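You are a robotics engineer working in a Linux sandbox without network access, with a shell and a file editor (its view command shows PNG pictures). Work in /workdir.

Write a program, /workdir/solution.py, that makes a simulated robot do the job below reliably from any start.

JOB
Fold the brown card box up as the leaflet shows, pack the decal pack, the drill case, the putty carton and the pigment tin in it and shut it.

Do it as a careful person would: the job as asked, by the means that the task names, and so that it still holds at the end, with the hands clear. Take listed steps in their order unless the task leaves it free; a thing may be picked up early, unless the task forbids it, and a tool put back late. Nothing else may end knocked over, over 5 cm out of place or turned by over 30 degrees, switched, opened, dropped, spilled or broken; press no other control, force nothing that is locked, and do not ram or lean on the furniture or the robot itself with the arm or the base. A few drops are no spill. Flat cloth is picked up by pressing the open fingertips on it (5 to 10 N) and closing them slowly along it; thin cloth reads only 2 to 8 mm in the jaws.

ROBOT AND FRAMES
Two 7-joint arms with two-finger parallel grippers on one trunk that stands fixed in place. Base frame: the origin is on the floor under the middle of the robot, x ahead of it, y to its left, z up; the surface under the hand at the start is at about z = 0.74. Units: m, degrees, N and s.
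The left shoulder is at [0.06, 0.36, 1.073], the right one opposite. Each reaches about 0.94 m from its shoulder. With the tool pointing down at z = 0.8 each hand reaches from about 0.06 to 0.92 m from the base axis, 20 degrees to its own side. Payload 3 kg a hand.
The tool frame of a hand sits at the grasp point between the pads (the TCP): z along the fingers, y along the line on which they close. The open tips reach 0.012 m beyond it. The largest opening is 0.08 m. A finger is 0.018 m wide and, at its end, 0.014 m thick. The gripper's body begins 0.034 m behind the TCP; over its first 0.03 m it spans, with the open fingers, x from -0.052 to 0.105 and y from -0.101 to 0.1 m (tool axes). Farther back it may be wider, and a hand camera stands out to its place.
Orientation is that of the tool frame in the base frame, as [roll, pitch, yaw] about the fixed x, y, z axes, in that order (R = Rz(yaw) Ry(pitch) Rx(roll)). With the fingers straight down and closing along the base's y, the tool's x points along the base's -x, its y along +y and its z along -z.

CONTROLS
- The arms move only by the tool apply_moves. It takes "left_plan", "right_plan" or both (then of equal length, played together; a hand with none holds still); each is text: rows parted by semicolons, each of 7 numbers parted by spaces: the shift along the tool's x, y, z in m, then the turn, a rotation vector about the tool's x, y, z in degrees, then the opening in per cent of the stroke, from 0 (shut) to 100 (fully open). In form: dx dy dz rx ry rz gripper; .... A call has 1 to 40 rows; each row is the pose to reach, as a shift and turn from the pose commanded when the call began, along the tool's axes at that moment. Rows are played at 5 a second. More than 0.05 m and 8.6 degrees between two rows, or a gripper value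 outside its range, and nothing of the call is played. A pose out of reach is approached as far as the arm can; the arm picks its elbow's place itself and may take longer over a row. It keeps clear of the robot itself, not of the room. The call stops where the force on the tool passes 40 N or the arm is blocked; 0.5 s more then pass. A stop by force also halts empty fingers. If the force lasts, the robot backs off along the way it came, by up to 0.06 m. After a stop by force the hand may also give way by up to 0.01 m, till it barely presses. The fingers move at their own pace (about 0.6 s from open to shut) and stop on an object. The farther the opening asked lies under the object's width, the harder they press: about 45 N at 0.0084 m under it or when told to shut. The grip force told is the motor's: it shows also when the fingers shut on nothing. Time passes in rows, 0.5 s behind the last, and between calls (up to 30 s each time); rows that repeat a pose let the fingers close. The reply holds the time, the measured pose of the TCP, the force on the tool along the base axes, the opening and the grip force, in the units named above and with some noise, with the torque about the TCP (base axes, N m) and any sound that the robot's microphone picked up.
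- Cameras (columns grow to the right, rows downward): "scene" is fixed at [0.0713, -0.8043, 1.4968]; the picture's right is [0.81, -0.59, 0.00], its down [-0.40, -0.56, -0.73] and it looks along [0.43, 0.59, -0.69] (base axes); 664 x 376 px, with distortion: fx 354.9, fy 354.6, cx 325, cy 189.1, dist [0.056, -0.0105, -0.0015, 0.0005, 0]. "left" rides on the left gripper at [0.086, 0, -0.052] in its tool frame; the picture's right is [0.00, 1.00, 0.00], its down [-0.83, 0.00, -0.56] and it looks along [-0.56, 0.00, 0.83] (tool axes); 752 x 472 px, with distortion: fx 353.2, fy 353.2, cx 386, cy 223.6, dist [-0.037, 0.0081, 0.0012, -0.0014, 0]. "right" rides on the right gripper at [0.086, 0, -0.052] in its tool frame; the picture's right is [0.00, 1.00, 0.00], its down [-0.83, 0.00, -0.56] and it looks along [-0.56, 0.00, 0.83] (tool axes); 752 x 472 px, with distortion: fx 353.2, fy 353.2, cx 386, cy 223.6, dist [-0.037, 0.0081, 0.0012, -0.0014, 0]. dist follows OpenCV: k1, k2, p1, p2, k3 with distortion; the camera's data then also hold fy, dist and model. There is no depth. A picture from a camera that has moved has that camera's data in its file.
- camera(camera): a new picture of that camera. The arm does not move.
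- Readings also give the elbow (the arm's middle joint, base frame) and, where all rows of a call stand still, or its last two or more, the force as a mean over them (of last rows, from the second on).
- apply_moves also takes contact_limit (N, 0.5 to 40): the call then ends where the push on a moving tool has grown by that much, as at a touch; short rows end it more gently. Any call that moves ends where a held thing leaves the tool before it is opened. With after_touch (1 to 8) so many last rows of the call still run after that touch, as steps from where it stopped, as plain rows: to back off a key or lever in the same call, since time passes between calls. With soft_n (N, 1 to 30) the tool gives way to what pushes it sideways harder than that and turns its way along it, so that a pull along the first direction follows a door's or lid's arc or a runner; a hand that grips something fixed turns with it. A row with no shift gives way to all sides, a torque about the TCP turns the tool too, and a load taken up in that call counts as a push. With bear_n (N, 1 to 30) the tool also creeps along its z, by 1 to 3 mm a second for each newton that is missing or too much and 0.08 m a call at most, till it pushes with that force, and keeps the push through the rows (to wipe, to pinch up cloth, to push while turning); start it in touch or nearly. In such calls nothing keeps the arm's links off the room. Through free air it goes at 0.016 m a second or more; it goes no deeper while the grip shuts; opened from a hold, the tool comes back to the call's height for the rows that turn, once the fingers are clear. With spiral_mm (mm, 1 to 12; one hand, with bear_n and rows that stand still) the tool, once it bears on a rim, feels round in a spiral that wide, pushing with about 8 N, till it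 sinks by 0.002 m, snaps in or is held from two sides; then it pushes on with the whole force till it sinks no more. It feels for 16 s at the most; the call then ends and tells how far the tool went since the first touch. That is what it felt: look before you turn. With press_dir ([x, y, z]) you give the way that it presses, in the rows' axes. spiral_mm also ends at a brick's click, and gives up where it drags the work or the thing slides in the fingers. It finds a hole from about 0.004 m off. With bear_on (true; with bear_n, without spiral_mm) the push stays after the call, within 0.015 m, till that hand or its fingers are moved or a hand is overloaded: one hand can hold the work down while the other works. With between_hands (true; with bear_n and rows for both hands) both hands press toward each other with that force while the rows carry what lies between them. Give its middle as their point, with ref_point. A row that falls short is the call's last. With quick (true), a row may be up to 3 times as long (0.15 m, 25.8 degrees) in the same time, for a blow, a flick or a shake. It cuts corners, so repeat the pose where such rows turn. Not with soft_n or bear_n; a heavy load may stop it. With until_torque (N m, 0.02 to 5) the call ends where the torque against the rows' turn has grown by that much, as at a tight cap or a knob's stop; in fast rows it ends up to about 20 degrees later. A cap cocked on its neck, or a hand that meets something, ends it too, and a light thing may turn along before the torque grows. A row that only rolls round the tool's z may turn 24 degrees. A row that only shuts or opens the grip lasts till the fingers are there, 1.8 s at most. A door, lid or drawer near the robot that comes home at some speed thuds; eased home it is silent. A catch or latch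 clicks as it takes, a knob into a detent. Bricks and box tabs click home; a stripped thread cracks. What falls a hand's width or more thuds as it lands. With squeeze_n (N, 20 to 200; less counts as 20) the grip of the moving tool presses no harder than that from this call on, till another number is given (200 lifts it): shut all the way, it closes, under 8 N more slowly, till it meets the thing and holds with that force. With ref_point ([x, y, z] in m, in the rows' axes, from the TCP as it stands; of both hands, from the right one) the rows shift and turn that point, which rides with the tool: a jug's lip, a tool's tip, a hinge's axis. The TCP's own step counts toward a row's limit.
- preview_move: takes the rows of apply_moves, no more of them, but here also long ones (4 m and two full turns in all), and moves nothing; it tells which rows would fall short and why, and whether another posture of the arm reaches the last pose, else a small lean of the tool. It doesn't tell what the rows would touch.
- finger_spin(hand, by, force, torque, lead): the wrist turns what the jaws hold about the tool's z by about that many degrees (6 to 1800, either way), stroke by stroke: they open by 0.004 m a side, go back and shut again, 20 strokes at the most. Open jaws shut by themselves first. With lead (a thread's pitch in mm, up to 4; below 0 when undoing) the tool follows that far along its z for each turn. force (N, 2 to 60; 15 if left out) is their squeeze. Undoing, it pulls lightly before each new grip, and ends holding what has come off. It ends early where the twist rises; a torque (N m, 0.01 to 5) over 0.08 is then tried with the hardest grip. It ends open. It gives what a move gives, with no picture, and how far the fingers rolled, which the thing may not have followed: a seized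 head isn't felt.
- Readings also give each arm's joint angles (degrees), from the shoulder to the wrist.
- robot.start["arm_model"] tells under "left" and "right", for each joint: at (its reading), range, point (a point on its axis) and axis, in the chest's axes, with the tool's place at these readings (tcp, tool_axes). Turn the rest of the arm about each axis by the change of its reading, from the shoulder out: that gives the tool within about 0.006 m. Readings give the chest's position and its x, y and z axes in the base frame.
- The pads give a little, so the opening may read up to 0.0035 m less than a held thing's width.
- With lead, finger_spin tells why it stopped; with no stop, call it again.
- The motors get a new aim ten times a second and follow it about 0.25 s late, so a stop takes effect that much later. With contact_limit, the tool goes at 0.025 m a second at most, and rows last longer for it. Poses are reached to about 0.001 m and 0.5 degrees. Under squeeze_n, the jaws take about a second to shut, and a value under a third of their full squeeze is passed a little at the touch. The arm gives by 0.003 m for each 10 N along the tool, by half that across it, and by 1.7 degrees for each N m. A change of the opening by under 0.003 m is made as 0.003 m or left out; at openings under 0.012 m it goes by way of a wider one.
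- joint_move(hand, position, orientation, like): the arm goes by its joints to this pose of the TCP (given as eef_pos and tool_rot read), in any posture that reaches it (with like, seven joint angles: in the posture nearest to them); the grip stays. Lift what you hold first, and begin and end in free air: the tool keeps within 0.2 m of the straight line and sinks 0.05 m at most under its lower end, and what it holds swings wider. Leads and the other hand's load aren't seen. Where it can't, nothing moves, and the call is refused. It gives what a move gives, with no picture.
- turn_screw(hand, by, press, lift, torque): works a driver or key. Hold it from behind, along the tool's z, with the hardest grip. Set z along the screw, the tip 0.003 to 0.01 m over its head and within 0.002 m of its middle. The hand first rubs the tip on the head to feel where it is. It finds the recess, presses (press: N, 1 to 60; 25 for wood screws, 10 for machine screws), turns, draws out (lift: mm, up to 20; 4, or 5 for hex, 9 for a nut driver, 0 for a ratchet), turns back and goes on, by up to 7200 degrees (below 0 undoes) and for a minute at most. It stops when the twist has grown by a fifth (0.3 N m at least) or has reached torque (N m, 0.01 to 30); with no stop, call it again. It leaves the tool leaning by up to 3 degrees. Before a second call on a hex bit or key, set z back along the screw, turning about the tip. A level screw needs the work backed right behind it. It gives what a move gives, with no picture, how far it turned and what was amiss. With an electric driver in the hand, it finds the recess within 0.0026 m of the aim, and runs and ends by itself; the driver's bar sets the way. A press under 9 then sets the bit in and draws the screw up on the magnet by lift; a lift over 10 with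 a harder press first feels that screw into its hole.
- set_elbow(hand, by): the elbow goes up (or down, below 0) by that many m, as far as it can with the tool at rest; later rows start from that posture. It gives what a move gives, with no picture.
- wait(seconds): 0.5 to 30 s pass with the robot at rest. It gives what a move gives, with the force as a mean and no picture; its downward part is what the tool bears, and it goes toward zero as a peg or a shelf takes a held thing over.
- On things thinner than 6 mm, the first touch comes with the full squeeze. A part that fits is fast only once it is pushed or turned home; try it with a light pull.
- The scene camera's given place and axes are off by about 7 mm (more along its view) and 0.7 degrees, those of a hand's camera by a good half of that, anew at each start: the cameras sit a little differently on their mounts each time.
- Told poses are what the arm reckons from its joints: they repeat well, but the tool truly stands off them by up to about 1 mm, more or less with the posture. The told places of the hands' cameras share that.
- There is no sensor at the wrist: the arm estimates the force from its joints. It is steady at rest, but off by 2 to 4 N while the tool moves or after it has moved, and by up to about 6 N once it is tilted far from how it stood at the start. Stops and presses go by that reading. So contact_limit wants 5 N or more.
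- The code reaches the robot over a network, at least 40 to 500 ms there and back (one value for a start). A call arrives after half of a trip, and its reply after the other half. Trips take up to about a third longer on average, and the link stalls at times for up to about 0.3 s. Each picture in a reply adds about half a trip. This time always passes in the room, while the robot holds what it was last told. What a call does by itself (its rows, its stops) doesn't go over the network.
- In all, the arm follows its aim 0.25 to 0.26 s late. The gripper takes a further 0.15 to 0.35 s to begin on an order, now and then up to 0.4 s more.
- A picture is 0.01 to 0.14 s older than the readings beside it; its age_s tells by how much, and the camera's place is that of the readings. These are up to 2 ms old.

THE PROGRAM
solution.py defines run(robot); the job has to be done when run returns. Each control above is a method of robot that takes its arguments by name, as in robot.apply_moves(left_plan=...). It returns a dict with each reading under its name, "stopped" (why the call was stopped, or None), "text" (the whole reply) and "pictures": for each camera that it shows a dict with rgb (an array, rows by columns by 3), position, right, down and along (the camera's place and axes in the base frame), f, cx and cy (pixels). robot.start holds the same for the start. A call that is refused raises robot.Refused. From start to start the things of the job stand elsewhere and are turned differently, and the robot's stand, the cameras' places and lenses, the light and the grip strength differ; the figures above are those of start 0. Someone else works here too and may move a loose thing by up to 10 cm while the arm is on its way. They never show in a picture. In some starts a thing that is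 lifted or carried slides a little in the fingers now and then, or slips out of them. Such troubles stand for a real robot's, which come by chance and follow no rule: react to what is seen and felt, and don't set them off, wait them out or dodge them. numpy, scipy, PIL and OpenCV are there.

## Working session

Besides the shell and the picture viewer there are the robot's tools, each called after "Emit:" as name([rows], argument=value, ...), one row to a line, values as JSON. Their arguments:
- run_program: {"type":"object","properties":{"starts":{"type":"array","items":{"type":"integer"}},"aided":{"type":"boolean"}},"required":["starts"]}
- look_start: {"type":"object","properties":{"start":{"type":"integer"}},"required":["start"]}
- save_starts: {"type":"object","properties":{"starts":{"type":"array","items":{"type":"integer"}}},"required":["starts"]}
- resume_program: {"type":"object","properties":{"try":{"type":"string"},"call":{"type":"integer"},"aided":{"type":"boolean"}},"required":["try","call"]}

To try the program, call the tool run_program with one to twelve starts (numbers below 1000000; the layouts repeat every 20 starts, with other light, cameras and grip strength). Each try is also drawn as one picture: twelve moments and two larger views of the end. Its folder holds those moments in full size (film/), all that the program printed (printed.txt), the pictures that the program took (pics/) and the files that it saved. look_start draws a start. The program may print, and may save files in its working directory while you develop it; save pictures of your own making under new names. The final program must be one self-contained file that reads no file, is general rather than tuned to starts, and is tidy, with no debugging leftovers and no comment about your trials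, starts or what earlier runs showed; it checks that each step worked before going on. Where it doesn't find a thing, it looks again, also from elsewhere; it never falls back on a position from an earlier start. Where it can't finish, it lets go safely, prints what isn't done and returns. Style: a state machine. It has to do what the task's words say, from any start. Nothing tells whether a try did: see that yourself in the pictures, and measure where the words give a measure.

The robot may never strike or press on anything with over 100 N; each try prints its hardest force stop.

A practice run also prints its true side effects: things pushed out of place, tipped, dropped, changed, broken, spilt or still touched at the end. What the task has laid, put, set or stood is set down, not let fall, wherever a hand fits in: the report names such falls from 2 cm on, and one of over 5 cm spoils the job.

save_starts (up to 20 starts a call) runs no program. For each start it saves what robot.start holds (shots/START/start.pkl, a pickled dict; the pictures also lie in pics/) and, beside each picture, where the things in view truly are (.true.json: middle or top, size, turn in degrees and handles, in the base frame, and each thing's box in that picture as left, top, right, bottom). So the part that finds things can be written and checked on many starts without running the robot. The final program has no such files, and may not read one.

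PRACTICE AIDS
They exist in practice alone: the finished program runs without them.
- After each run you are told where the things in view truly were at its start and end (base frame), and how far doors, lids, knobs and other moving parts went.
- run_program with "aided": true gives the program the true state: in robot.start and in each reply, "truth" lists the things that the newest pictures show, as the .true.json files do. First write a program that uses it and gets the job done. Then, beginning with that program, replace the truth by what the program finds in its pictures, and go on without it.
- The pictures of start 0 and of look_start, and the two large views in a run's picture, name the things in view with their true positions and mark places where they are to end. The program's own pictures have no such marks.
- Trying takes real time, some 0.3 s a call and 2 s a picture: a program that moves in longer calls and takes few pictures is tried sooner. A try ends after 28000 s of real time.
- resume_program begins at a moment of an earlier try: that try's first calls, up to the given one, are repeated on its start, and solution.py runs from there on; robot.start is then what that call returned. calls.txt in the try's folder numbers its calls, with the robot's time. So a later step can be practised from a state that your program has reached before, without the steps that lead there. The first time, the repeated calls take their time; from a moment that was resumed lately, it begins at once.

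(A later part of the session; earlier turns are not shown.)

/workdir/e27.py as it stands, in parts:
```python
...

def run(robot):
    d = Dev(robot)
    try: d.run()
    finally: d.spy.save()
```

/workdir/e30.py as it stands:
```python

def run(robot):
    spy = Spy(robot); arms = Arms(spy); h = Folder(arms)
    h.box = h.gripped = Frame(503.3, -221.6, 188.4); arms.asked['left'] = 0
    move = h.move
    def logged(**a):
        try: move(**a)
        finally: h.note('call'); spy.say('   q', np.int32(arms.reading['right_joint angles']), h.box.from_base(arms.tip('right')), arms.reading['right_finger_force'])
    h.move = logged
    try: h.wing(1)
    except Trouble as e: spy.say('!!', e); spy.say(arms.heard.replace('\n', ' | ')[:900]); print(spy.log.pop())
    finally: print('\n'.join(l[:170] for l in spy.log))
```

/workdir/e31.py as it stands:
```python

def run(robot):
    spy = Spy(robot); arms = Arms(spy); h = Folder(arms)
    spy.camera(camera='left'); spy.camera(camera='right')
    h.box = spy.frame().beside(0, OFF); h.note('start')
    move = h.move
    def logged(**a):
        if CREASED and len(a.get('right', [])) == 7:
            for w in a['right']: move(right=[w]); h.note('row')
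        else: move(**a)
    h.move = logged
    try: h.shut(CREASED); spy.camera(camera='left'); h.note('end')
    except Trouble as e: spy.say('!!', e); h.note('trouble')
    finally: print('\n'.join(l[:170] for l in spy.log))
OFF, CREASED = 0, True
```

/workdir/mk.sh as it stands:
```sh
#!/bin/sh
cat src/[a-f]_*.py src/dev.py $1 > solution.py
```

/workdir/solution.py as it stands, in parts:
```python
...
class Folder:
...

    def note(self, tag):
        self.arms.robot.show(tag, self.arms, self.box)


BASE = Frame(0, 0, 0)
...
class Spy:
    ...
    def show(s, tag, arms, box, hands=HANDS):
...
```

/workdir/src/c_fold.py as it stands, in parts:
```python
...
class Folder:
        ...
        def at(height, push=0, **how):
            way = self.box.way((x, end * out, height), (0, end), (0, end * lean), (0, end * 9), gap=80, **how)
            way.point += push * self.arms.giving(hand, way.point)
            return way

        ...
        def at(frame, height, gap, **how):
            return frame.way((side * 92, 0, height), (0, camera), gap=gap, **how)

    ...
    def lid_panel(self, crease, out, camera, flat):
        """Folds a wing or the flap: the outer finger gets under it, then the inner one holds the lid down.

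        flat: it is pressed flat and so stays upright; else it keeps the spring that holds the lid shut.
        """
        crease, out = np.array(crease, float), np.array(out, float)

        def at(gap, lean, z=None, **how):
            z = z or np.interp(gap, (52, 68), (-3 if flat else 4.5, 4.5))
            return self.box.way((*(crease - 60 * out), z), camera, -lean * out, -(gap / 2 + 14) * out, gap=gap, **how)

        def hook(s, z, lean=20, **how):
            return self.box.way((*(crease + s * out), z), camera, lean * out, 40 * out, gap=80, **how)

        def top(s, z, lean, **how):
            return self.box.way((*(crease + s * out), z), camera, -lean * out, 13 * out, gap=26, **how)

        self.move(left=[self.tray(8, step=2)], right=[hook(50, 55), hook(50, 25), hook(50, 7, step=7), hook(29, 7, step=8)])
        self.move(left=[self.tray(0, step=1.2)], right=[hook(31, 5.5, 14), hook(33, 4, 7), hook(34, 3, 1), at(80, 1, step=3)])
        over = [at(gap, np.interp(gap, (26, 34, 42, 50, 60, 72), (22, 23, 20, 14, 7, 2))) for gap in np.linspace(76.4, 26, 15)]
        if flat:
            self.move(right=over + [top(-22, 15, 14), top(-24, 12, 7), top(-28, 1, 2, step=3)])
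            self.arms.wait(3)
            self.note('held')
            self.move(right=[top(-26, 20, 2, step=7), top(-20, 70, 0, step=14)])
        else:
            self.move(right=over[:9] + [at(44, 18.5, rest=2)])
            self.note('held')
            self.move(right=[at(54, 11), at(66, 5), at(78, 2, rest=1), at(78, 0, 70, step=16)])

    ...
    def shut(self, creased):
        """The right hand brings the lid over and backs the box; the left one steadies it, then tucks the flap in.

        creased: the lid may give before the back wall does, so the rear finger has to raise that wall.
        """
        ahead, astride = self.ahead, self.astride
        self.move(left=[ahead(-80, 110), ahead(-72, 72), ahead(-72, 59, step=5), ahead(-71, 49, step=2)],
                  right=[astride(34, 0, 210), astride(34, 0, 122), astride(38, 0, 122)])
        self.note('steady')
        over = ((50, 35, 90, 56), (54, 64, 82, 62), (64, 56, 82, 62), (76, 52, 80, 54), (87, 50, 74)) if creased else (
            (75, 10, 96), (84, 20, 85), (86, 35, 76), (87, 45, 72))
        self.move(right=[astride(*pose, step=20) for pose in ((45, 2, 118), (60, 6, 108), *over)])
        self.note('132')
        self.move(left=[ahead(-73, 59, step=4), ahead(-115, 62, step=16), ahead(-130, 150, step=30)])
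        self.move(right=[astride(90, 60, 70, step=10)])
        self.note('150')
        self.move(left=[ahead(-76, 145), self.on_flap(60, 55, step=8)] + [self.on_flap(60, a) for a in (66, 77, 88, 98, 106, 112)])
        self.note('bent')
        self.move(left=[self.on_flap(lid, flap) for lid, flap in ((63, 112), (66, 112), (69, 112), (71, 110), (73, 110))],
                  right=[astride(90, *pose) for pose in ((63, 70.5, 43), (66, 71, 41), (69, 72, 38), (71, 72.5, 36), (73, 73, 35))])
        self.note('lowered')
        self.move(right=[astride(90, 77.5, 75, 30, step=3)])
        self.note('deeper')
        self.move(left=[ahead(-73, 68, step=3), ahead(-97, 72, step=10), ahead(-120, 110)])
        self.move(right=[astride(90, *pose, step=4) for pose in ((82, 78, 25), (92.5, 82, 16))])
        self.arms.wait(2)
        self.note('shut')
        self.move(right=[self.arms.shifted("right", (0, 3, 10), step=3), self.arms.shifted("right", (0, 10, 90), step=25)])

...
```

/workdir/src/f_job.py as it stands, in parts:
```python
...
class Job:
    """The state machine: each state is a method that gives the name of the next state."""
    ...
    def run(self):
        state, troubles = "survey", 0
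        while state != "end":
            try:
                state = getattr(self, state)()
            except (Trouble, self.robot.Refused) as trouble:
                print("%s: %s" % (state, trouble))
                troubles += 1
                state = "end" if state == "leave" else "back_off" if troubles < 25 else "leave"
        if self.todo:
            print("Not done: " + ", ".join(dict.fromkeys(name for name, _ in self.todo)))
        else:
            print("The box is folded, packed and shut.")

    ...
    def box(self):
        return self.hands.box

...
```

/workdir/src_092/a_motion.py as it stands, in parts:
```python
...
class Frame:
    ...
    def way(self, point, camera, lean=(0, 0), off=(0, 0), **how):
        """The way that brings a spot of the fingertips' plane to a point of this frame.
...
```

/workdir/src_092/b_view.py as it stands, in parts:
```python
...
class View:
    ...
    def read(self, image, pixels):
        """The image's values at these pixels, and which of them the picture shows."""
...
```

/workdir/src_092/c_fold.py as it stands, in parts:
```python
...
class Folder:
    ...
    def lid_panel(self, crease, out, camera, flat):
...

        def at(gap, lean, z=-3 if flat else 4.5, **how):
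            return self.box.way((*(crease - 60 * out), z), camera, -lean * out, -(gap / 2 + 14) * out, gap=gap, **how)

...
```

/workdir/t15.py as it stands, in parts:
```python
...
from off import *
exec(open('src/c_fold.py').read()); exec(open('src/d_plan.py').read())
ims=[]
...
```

Emit:
resume_program(try="runs/093_start105", call=257, aided=true)

```text
start 105: the program ran to its end; ended at 634 s after 20 calls; force stops 0; side effects: none; picture: runs/097_start105/film.png
truly, at the start (base frame, m): brown card box middle [0.502, -0.159, 0.741], turned 161.0 degrees; decal pack middle [0.487, 0.15, 0.756], turned -72.0 degrees; brown card box inside top [0.502, -0.161, 0.743], turned 161.0 degrees; drill case middle [0.442, 0.089, 0.756], turned -63.0 degrees; putty carton middle [0.554, 0.165, 0.757], turned -65.0 degrees; pigment tin middle [0.367, 0.129, 0.757], turned -68.0 degrees; brown card box front wall middle [0.534, -0.066, 0.741], turned to -0.0 degrees (shut 90.0, open 0.0); brown card box back wall middle [0.47, -0.252, 0.741], turned to -0.0 degrees (shut 90.0, open 0.0); brown card box right side middle [0.391, -0.121, 0.741], turned to -0.0 degrees (shut 90.0, open 0.0); brown card box wall top middle [0.544, -0.038, 0.741], turned to -0.0 degrees (shut 90.0, open 0.0); brown card box left side middle [0.614, -0.198, 0.741], turned to -0.0 degrees (shut 90.0, open 0.0); brown card box right front ear middle [0.423, -0.028, 0.741], turned to -0.0 degrees (shut 90.0, open 0.0); brown card box inner wall middle [0.554, -0.01, 0.741], turned to -0.0 degrees (shut 90.0, open 0.0); brown card box right back ear middle [0.359, -0.213, 0.741], turned to 0.0 degrees (shut 90.0, open 0.0); brown card box left front ear middle [0.646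, -0.105, 0.741], turned to -0.0 degrees (shut 90.0, open 0.0); brown card box left back ear middle [0.582, -0.29, 0.741], turned to 0.0 degrees (shut 90.0, open 0.0)
truly, at the end (base frame, m): brown card box middle [0.497, -0.2, 0.741], turned -169.0 degrees; brown card box wall top middle [0.483, -0.133, 0.795], turned to 90.4 degrees (shut 90.0, open 0.0); brown card box lid middle [0.498, -0.207, 0.792], turned to 94.3 degrees (shut 90.0, open 0.0); brown card box front wall middle [0.483, -0.129, 0.768], turned to 89.5 degrees (shut 90.0, open 0.0); brown card box inner wall middle [0.484, -0.136, 0.768], turned to 88.9 degrees (shut 90.0, open 0.0); brown card box lid flap middle [0.485, -0.141, 0.767], turned to 85.4 degrees (shut 90.0, open 0.0); brown card box right front ear middle [0.423, -0.145, 0.767], turned to 89.6 degrees (shut 90.0, open 0.0); brown card box back wall middle [0.511, -0.271, 0.768], turned to 87.8 degrees (shut 90.0, open 0.0); brown card box right back ear middle [0.449, -0.279, 0.767], turned to 89.5 degrees (shut 90.0, open 0.0); brown card box left lid wing middle [0.58, -0.188, 0.772], turned to 99.1 degrees (shut 90.0, open 0.0); brown card box right lid wing middle [0.415, -0.221, 0.772], turned to 99.2 degrees (shut 90.0, open 0.0); brown card box left side middle [0.586, -0.182, 0.768], turned to 91.4 degrees (shut 90.0, open 0.0); brown card box right side middle [0.407, -0.217, 0.768], turned to 91.4 degrees (shut 90.0, open 0.0); supplies board middle [0.468, 0.131, 0.744], turned -68.0 degrees; box leaflet middle [0.792, -0.079, 0.873], turned -74.0 degrees
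truly, parts that move: brown card box front wall turns from 90 (shut) to 0 (open) degrees: -0 at the start, -0.4 to 90.7 on the way, 89.5 at the end; brown card box back wall turns from 90 (shut) to 0 (open) degrees: -0 at the start, -0.3 to 90.6 on the way, 87.8 at the end; brown card box right side turns from 90 (shut) to 0 (open) degrees: -0 at the start, -0 to 151 on the way, 91.4 at the end; brown card box wall top turns from 90 (shut) to 0 (open) degrees: -0 at the start, -0.7 to 92.2 on the way, 90.4 at the end; brown card box left side turns from 90 (shut) to 0 (open) degrees: -0 at the start, -0 to 148.6 on the way, 91.4 at the end; brown card box right front ear turns from 90 (shut) to 0 (open) degrees: -0 at the start, -37.1 to 164.3 on the way, 89.6 at the end; brown card box inner wall turns from 90 (shut) to 0 (open) degrees: -0 at the start, -0 to 102.3 on the way, 88.9 at the end; brown card box right back ear turns from 90 (shut) to 0 (open) degrees: 0 at the start, -37.4 to 163 on the way, 89.5 at the end
#2 603s start l[1 -55 190] g80 F[0 0 -1] r[2 358 126] g80 F[-4 -1 -5] S+=89 ef+=90 ef-=90 F=90 T=91 I=89 L=49 w+=99 w-=99 fl=45 | box [0. 0. 0.] 
#3 608s steady l[0 -71 55] g50 F[5 -1 16] r[-1 249 70] g80 F[-3 0 -4] S-=89 eb+=89 eb-=89
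#4 609s row r[-1 230 86] g80 F[-3 0 -3]
#5 610s row r[-1 183 110] g80 F[-3 -2 -3] B=50
#6 611s row r[-1 146 93] g80 F[-3 -1 -3]
#7 613s row r[-1 88 76] g80 F[-5 -1 -4] B=59 L=58
#8 614s row r[-2 78 80] g80 F[-3 -1 -4] B=63
#9 614s row l[0 -72 55] g50 F[4 -6 14] r[-2 71 82] g80 F[-3 10 4] eb+=105 eb-=104 B=68
#10 616s row l[-2 -75 55] g50 F[3 -9 14] r[-3 57 79] g80 F[-3 4 11] eb+=128 eb-=126 B=78 L=55 | box [-2.4 -3.5 0.3] 
#10 616s 132
#12 619s 150 l[1 -130 150] g50 F[1 1 0] r[-3 52 72] g80 F[4 13 33] S+=92 S-=92 eb+=123 eb-=122 B=81 w+=105 w-=104
#13 622s bent l[0 -56 94] g50 F[0 -2 1] r[-3 47 64] g80 F[-4 3 6] eb+=115 eb-=115 B=85 L=60 w-=108 fl=109
#14 624s lowered l[0 -63 65] g50 F[0 -3 1] r[-2 44 53] g80 F[0 4 -2] eb+=90 eb-=90 L=77 fl=100 | box [-2.3 1.6 0.3] 
#15 625s deeper L=80 fl=98
#18 631s shut l[0 -120 110] g50 F[-1 0 0] r[-2 35 42] g80 F[-2 1 -2] B=88 L=94 w+=99 w-=99 fl=85 | box [-2.4 -2.6 -0.1] 
#20 634s end r[-3 25 131] g80 F[-2 0 -2] | box [-2.7 -5.5 0.3]
```

```bash
cd /workdir && python3 - <<'E'
p='src/c_fold.py'; s=open(p).read()
s=s.replace("""        def at(gap, lean, z=None, **how):
            z = z or np.interp(gap, (52, 68), (-3 if flat else 4.5, 4.5))
            return self.box.way(""","""        def at(gap, lean, z=-3 if flat else 4.5, **how):
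            return self.box.way(""")
s=s.replace("""hook(34, 3, 1), at(80, 1, step=3)])
        over = [at(gap, np.interp(gap, (26, 34, 42, 50, 60, 72), (22, 23, 20, 14, 7, 2))) for gap in np.linspace(76.4, 26, 15)]
""","""hook(34, 3, 1), at(80, 2, step=3), at(80, 4.5)])
        over = [at(gap, np.interp(gap, (26, 34, 42, 50, 69, 77), (22, 23, 20, 14, 10, 6.5))) for gap in np.linspace(76.4, 26, 15)]
""")
s=s.replace("((50, 35, 90, 56), (54, 64, 82, 62), (64, 56, 82, 62), (76, 52, 80, 54), (87, 50, 74)) if creased","((50, 35, 90, 56), (54, 65, 84, 62), (72, 47, 84, 62), (90, 29, 84, 62), (90, 47, 82, 47)) if creased")
open(p,'w').write(s)
E
./mk.sh e30.py
```

```text
(no output)
```

Emit:
resume_program(try="runs/093_start126", call=145, aided=true)

```text
start 126: the program ran to its end; ended at 359 s after 5 calls; force stops 0; side effects: swap box front is still touched; swap box inner is still touched; picture: runs/098_start126/film.png
truly, at the start (base frame, m): brown card box middle [0.51, -0.171, 0.741], turned -178.0 degrees; decal pack middle [0.425, 0.103, 0.756], turned 85.0 degrees; brown card box inside top [0.51, -0.173, 0.743], turned -178.0 degrees; drill case middle [0.49, 0.142, 0.756], turned 94.0 degrees; putty carton middle [0.357, 0.115, 0.757], turned 92.0 degrees; pigment tin middle [0.543, 0.076, 0.757], turned 89.0 degrees; brown card box left back ear middle [0.631, -0.264, 0.741], turned to 0.0 degrees (shut 90.0, open 0.0); brown card box back wall middle [0.514, -0.269, 0.741], turned to -0.0 degrees (shut 90.0, open 0.0); brown card box left lid wing middle [0.624, -0.361, 0.741], turned to 0.0 degrees (shut 90.0, open 0.0); brown card box left side middle [0.628, -0.166, 0.741], turned to -0.0 degrees (shut 90.0, open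 0.0); brown card box lid middle [0.517, -0.362, 0.741], turned to 0.0 degrees (shut 90.0, open 0.0); box leaflet middle [0.82, -0.217, 0.873], turned -81.0 degrees; folded blue t-shirt middle [0.737, 0.39, 0.771], turned -89.0 degrees; brown card box lid flap middle [0.521, -0.451, 0.741], turned to 0.0 degrees (shut 90.0, open 0.0); brown card box right back ear middle [0.396, -0.273, 0.741], turned to 0.0 degrees (shut 90.0, open 0.0); brown card box left front ear middle [0.624, -0.069, 0.741], turned to -0.0 degrees (shut 90.0, open 0.0)
truly, at the end (base frame, m): brown card box middle [0.504, -0.222, 0.742], turned -171.0 degrees; brown card box inside top [0.505, -0.224, 0.743], turned -171.0 degrees; brown card box wall top middle [0.494, -0.155, 0.796], turned to 81.1 degrees (shut 90.0, open 0.0); brown card box inner wall middle [0.494, -0.158, 0.77], turned to 99.3 degrees (shut 90.0, open 0.0); brown card box front wall middle [0.493, -0.151, 0.769], turned to 89.6 degrees (shut 90.0, open 0.0); brown card box right lid wing middle [0.452, -0.427, 0.761], turned to 99.4 degrees (shut 90.0, open 0.0); brown card box lid middle [0.535, -0.411, 0.741], turned to 0.0 degrees (shut 90.0, open 0.0); brown card box right side middle [0.413, -0.237, 0.768], turned to 88.8 degrees (shut 90.0, open 0.0); brown card box left side middle [0.595, -0.208, 0.768], turned to 88.8 degrees (shut 90.0, open 0.0); brown card box lid flap middle [0.548, -0.498, 0.742], turned to 1.3 degrees (shut 90.0, open 0.0); brown card box right back ear middle [0.453, -0.298, 0.769], turned to 93.8 degrees (shut 90.0, open 0.0); brown card box left back ear middle [0.577, -0.278, 0.769], turned to 93.6 degrees (shut 90.0, open 0.0); brown card box back wall middle [0.52, -0.319, 0.742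], turned to 0.2 degrees (shut 90.0, open 0.0); brown card box left lid wing middle [0.641, -0.397, 0.742], turned to 0.6 degrees (shut 90.0, open 0.0); supplies board middle [0.449, 0.113, 0.744], turned 89.0 degrees; box leaflet middle [0.82, -0.217, 0.873], turned -81.0 degrees
truly, parts that move: brown card box left back ear turns from 90 (shut) to 0 (open) degrees: 0 at the start, 0 to 93.6 on the way, 93.6 at the end; brown card box back wall turns from 90 (shut) to 0 (open) degrees: -0 at the start, -2.3 to 0.4 on the way, 0.2 at the end; brown card box left lid wing turns from 90 (shut) to 0 (open) degrees: 0 at the start, 0 to 0.6 on the way, 0.6 at the end; brown card box left side turns from 90 (shut) to 0 (open) degrees: -0 at the start, -0 to 88.9 on the way, 88.8 at the end; brown card box lid turns from 90 (shut) to 0 (open) degrees: 0 at the start, -0.9 to 0.1 on the way, 0 at the end; brown card box lid flap turns from 90 (shut) to 0 (open) degrees: 0 at the start, 0 to 1.3 on the way, 1.3 at the end; brown card box right back ear turns from 90 (shut) to 0 (open) degrees: 0 at the start, 0 to 93.8 on the way, 93.8 at the end; brown card box left front ear turns from 90 (shut) to 0 (open) degrees: -0 at the start, -0 to -0 on the way, -0 at the end
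#1 347s call l[0 -73 36] g9 F[1 1 -1] r[79 215 20] g80 F[2 1 -2] S+=89 S-=89 eb+=94 eb-=94 F=90 T=81 I=99 B=-2 | box [0.1 -0.6 0.1] 7
   q [  49   32  -49  148  116   26 -203] [ 78.5 215.3  20.4] 0.1
#2 349s call l[0 -69 37] g9 F[0 -1 0] r[80 216 5] g80 F[4 -1 11] B=0 w+=37
   q [  50   38  -49  144   68   29 -157] [ 80.1 216.    4.9] 0.0
#3 354s call r[48 216 5] g27 F[6 0 15] w+=172 | box [-0.8 0.5 0.5] 
   q [  49   40  -49  139   65   32 -154] [ 47.9 216.1   5.2] 3.0
#4 357s held
#5 359s call r[54 215 70] g26 F[1 -1 0] w+=99
   q [  61   29  -63  146   56   32 -148] [ 54.2 215.3  69.8] 0.2
```

```bash
cd /workdir && ./mk.sh e31.py
```

```text
(no output)
```

Emit:
resume_program(try="runs/093_start105", call=257, aided=true)

```text
start 105: the program ran to its end; ended at 634 s after 20 calls; force stops 0; side effects: none; picture: runs/099_start105/film.png
truly, at the start (base frame, m): brown card box middle [0.502, -0.159, 0.741], turned 161.0 degrees; decal pack middle [0.487, 0.15, 0.756], turned -72.0 degrees; brown card box inside top [0.502, -0.161, 0.743], turned 161.0 degrees; drill case middle [0.442, 0.089, 0.756], turned -63.0 degrees; putty carton middle [0.554, 0.165, 0.757], turned -65.0 degrees; pigment tin middle [0.367, 0.129, 0.757], turned -68.0 degrees; brown card box front wall middle [0.534, -0.066, 0.741], turned to -0.0 degrees (shut 90.0, open 0.0); brown card box back wall middle [0.47, -0.252, 0.741], turned to -0.0 degrees (shut 90.0, open 0.0); brown card box right side middle [0.391, -0.121, 0.741], turned to -0.0 degrees (shut 90.0, open 0.0); brown card box wall top middle [0.544, -0.038, 0.741], turned to -0.0 degrees (shut 90.0, open 0.0); brown card box left side middle [0.614, -0.198, 0.741], turned to -0.0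 degrees (shut 90.0, open 0.0); brown card box right front ear middle [0.423, -0.028, 0.741], turned to -0.0 degrees (shut 90.0, open 0.0); brown card box inner wall middle [0.554, -0.01, 0.741], turned to -0.0 degrees (shut 90.0, open 0.0); brown card box right back ear middle [0.359, -0.213, 0.741], turned to 0.0 degrees (shut 90.0, open 0.0); brown card box left front ear middle [0.646, -0.105, 0.741], turned to -0.0 degrees (shut 90.0, open 0.0); brown card box left back ear middle [0.582, -0.29, 0.741], turned to 0.0 degrees (shut 90.0, open 0.0)
truly, at the end (base frame, m): brown card box middle [0.494, -0.2, 0.741], turned -169.0 degrees; brown card box wall top middle [0.481, -0.133, 0.795], turned to 90.4 degrees (shut 90.0, open 0.0); brown card box lid middle [0.495, -0.207, 0.792], turned to 94.3 degrees (shut 90.0, open 0.0); brown card box front wall middle [0.48, -0.13, 0.768], turned to 89.5 degrees (shut 90.0, open 0.0); brown card box inner wall middle [0.481, -0.137, 0.768], turned to 88.8 degrees (shut 90.0, open 0.0); brown card box lid flap middle [0.482, -0.141, 0.767], turned to 85.4 degrees (shut 90.0, open 0.0); brown card box back wall middle [0.508, -0.271, 0.768], turned to 87.8 degrees (shut 90.0, open 0.0); brown card box right front ear middle [0.42, -0.145, 0.768], turned to 89.6 degrees (shut 90.0, open 0.0); brown card box right back ear middle [0.446, -0.279, 0.768], turned to 89.5 degrees (shut 90.0, open 0.0); brown card box left lid wing middle [0.577, -0.188, 0.772], turned to 98.0 degrees (shut 90.0, open 0.0); brown card box right lid wing middle [0.412, -0.221, 0.772], turned to 98.1 degrees (shut 90.0, open 0.0); brown card box left side middle [0.584, -0.182, 0.768], turned to 90.0 degrees (shut 90.0, open 0.0); brown card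 box right side middle [0.404, -0.218, 0.768], turned to 90.0 degrees (shut 90.0, open 0.0); supplies board middle [0.468, 0.131, 0.744], turned -68.0 degrees; box leaflet middle [0.792, -0.079, 0.873], turned -74.0 degrees
truly, parts that move: brown card box front wall turns from 90 (shut) to 0 (open) degrees: -0 at the start, -0 to 90.4 on the way, 89.5 at the end; brown card box back wall turns from 90 (shut) to 0 (open) degrees: -0 at the start, -0 to 90.5 on the way, 87.8 at the end; brown card box right side turns from 90 (shut) to 0 (open) degrees: -0 at the start, -0 to 90 on the way, 90 at the end; brown card box wall top turns from 90 (shut) to 0 (open) degrees: -0 at the start, -0 to 90.6 on the way, 90.4 at the end; brown card box left side turns from 90 (shut) to 0 (open) degrees: -0 at the start, -0 to 90 on the way, 90 at the end; brown card box right front ear turns from 90 (shut) to 0 (open) degrees: -0 at the start, -0 to 90.2 on the way, 89.6 at the end; brown card box inner wall turns from 90 (shut) to 0 (open) degrees: -0 at the start, -0 to 88.8 on the way, 88.8 at the end; brown card box right back ear turns from 90 (shut) to 0 (open) degrees: 0 at the start, 0 to 93 on the way, 89.5 at the end
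#2 603s start l[1 -55 190] g80 F[0 0 -1] r[2 358 126] g80 F[-4 -1 -5] S+=89 S-=89 ef+=90 F=90 T=91 I=89 L=49 w+=99 w-=99 fl=45 | box [0. 0. 0.] 
#3 608s steady l[1 -71 56] g50 F[4 -3 17] r[0 249 69] g80 F[-4 0 -3] eb+=89 eb-=89 B=50
#4 609s row r[0 229 87] g80 F[-4 0 -3]
#5 610s row r[-1 183 110] g80 F[-3 -1 -3]
#6 611s row r[-1 147 93] g80 F[-3 -1 -2]
#7 613s row r[-1 86 77] g80 F[-3 -2 -3] B=60 L=58
#8 614s row l[0 -71 55] g50 F[3 -1 14] r[-1 72 85] g80 F[-3 -2 -4] B=71 L=52
#9 614s row r[-1 56 88] g80 F[-4 1 -3] B=89 L=48
#10 616s row r[-1 46 78] g80 F[-2 4 -4]
#10 616s 132
#12 619s 150 l[1 -130 150] g50 F[1 1 -1] r[-4 50 69] g80 F[-2 4 18] eb+=93 eb-=93 B=80 L=58 | box [-0.6 -10. -0.1] 
#13 622s bent l[0 -56 94] g50 F[-1 -3 2] r[-2 48 59] g80 F[-4 3 -3] eb+=89 eb-=89 B=84 L=67 fl=101 | box [0.4 -1. 0.2] 
#14 624s lowered l[0 -63 65] g50 F[0 -2 2] r[-2 44 53] g80 F[-1 3 -1] L=77 | box [0.4 1. -0. ] 
#15 625s deeper B=87 L=81 fl=96
#18 631s shut l[1 -120 110] g50 F[0 0 1] r[-2 35 42] g80 F[-2 1 -2] L=94 fl=85 | box [0.4 -4.1 0.2] 
#20 634s end r[-4 25 132] g80 F[-1 0 -1] | box [0.2 -6.1 0.3]
```

```bash
cd /workdir && cat > final.py <<'E'
import glob, re
head = '''"""Folds the card box as its leaflet shows, packs the four things into it and shuts it.

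Job is the state machine. For each step it finds the box in the hand cameras' pictures (Eyes), makes room
and holds the card, has a hand do the step (Folder, Arms) and looks whether it worked before it goes on.

The box's frame has its origin in the middle of the floor panel, x toward a side wall and y toward the lid.
"""

'''
text = ''.join(open(f).read() for f in sorted(glob.glob('src/[a-f]_*.py')))
text = text.replace('''
    def note(self, tag):
        self.arms.robot.show(tag, self.arms, self.box)
''', '')
text = re.sub(r'^ *self\.note\(.*\)\n', '', text, flags=re.M)
text = head + text.rstrip('\n') + '\n\n\ndef run(robot):\n    Job(robot).run()\n'
assert 'note(' not in text
open('solution.py', 'w').write(text)
E
python3 - <<'E'
p='/workdir/src/f_job.py'; s=open(p).read()
s=s.replace("except (Trouble, self.robot.Refused) as trouble:","except (Trouble, self.robot.Refused, ValueError) as trouble:")
open(p,'w').write(s)
E
python3 final.py && python3 lint.py solution.py | grep -v 'unused local\|in top'; awk 'length>140{print NR": "length}' solution.py; grep -n -B3 -A1 '^[A-Z_]* = ' solution.py | grep -c . ; rm -rf src_093; cp -r src src_099; ./mk.sh e27.py
```

```text
unused globals ['_', 'outline_of', 'run']
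unread attrs []
longest line 142 lines 1694
1019: 142
1333: 141
69
```

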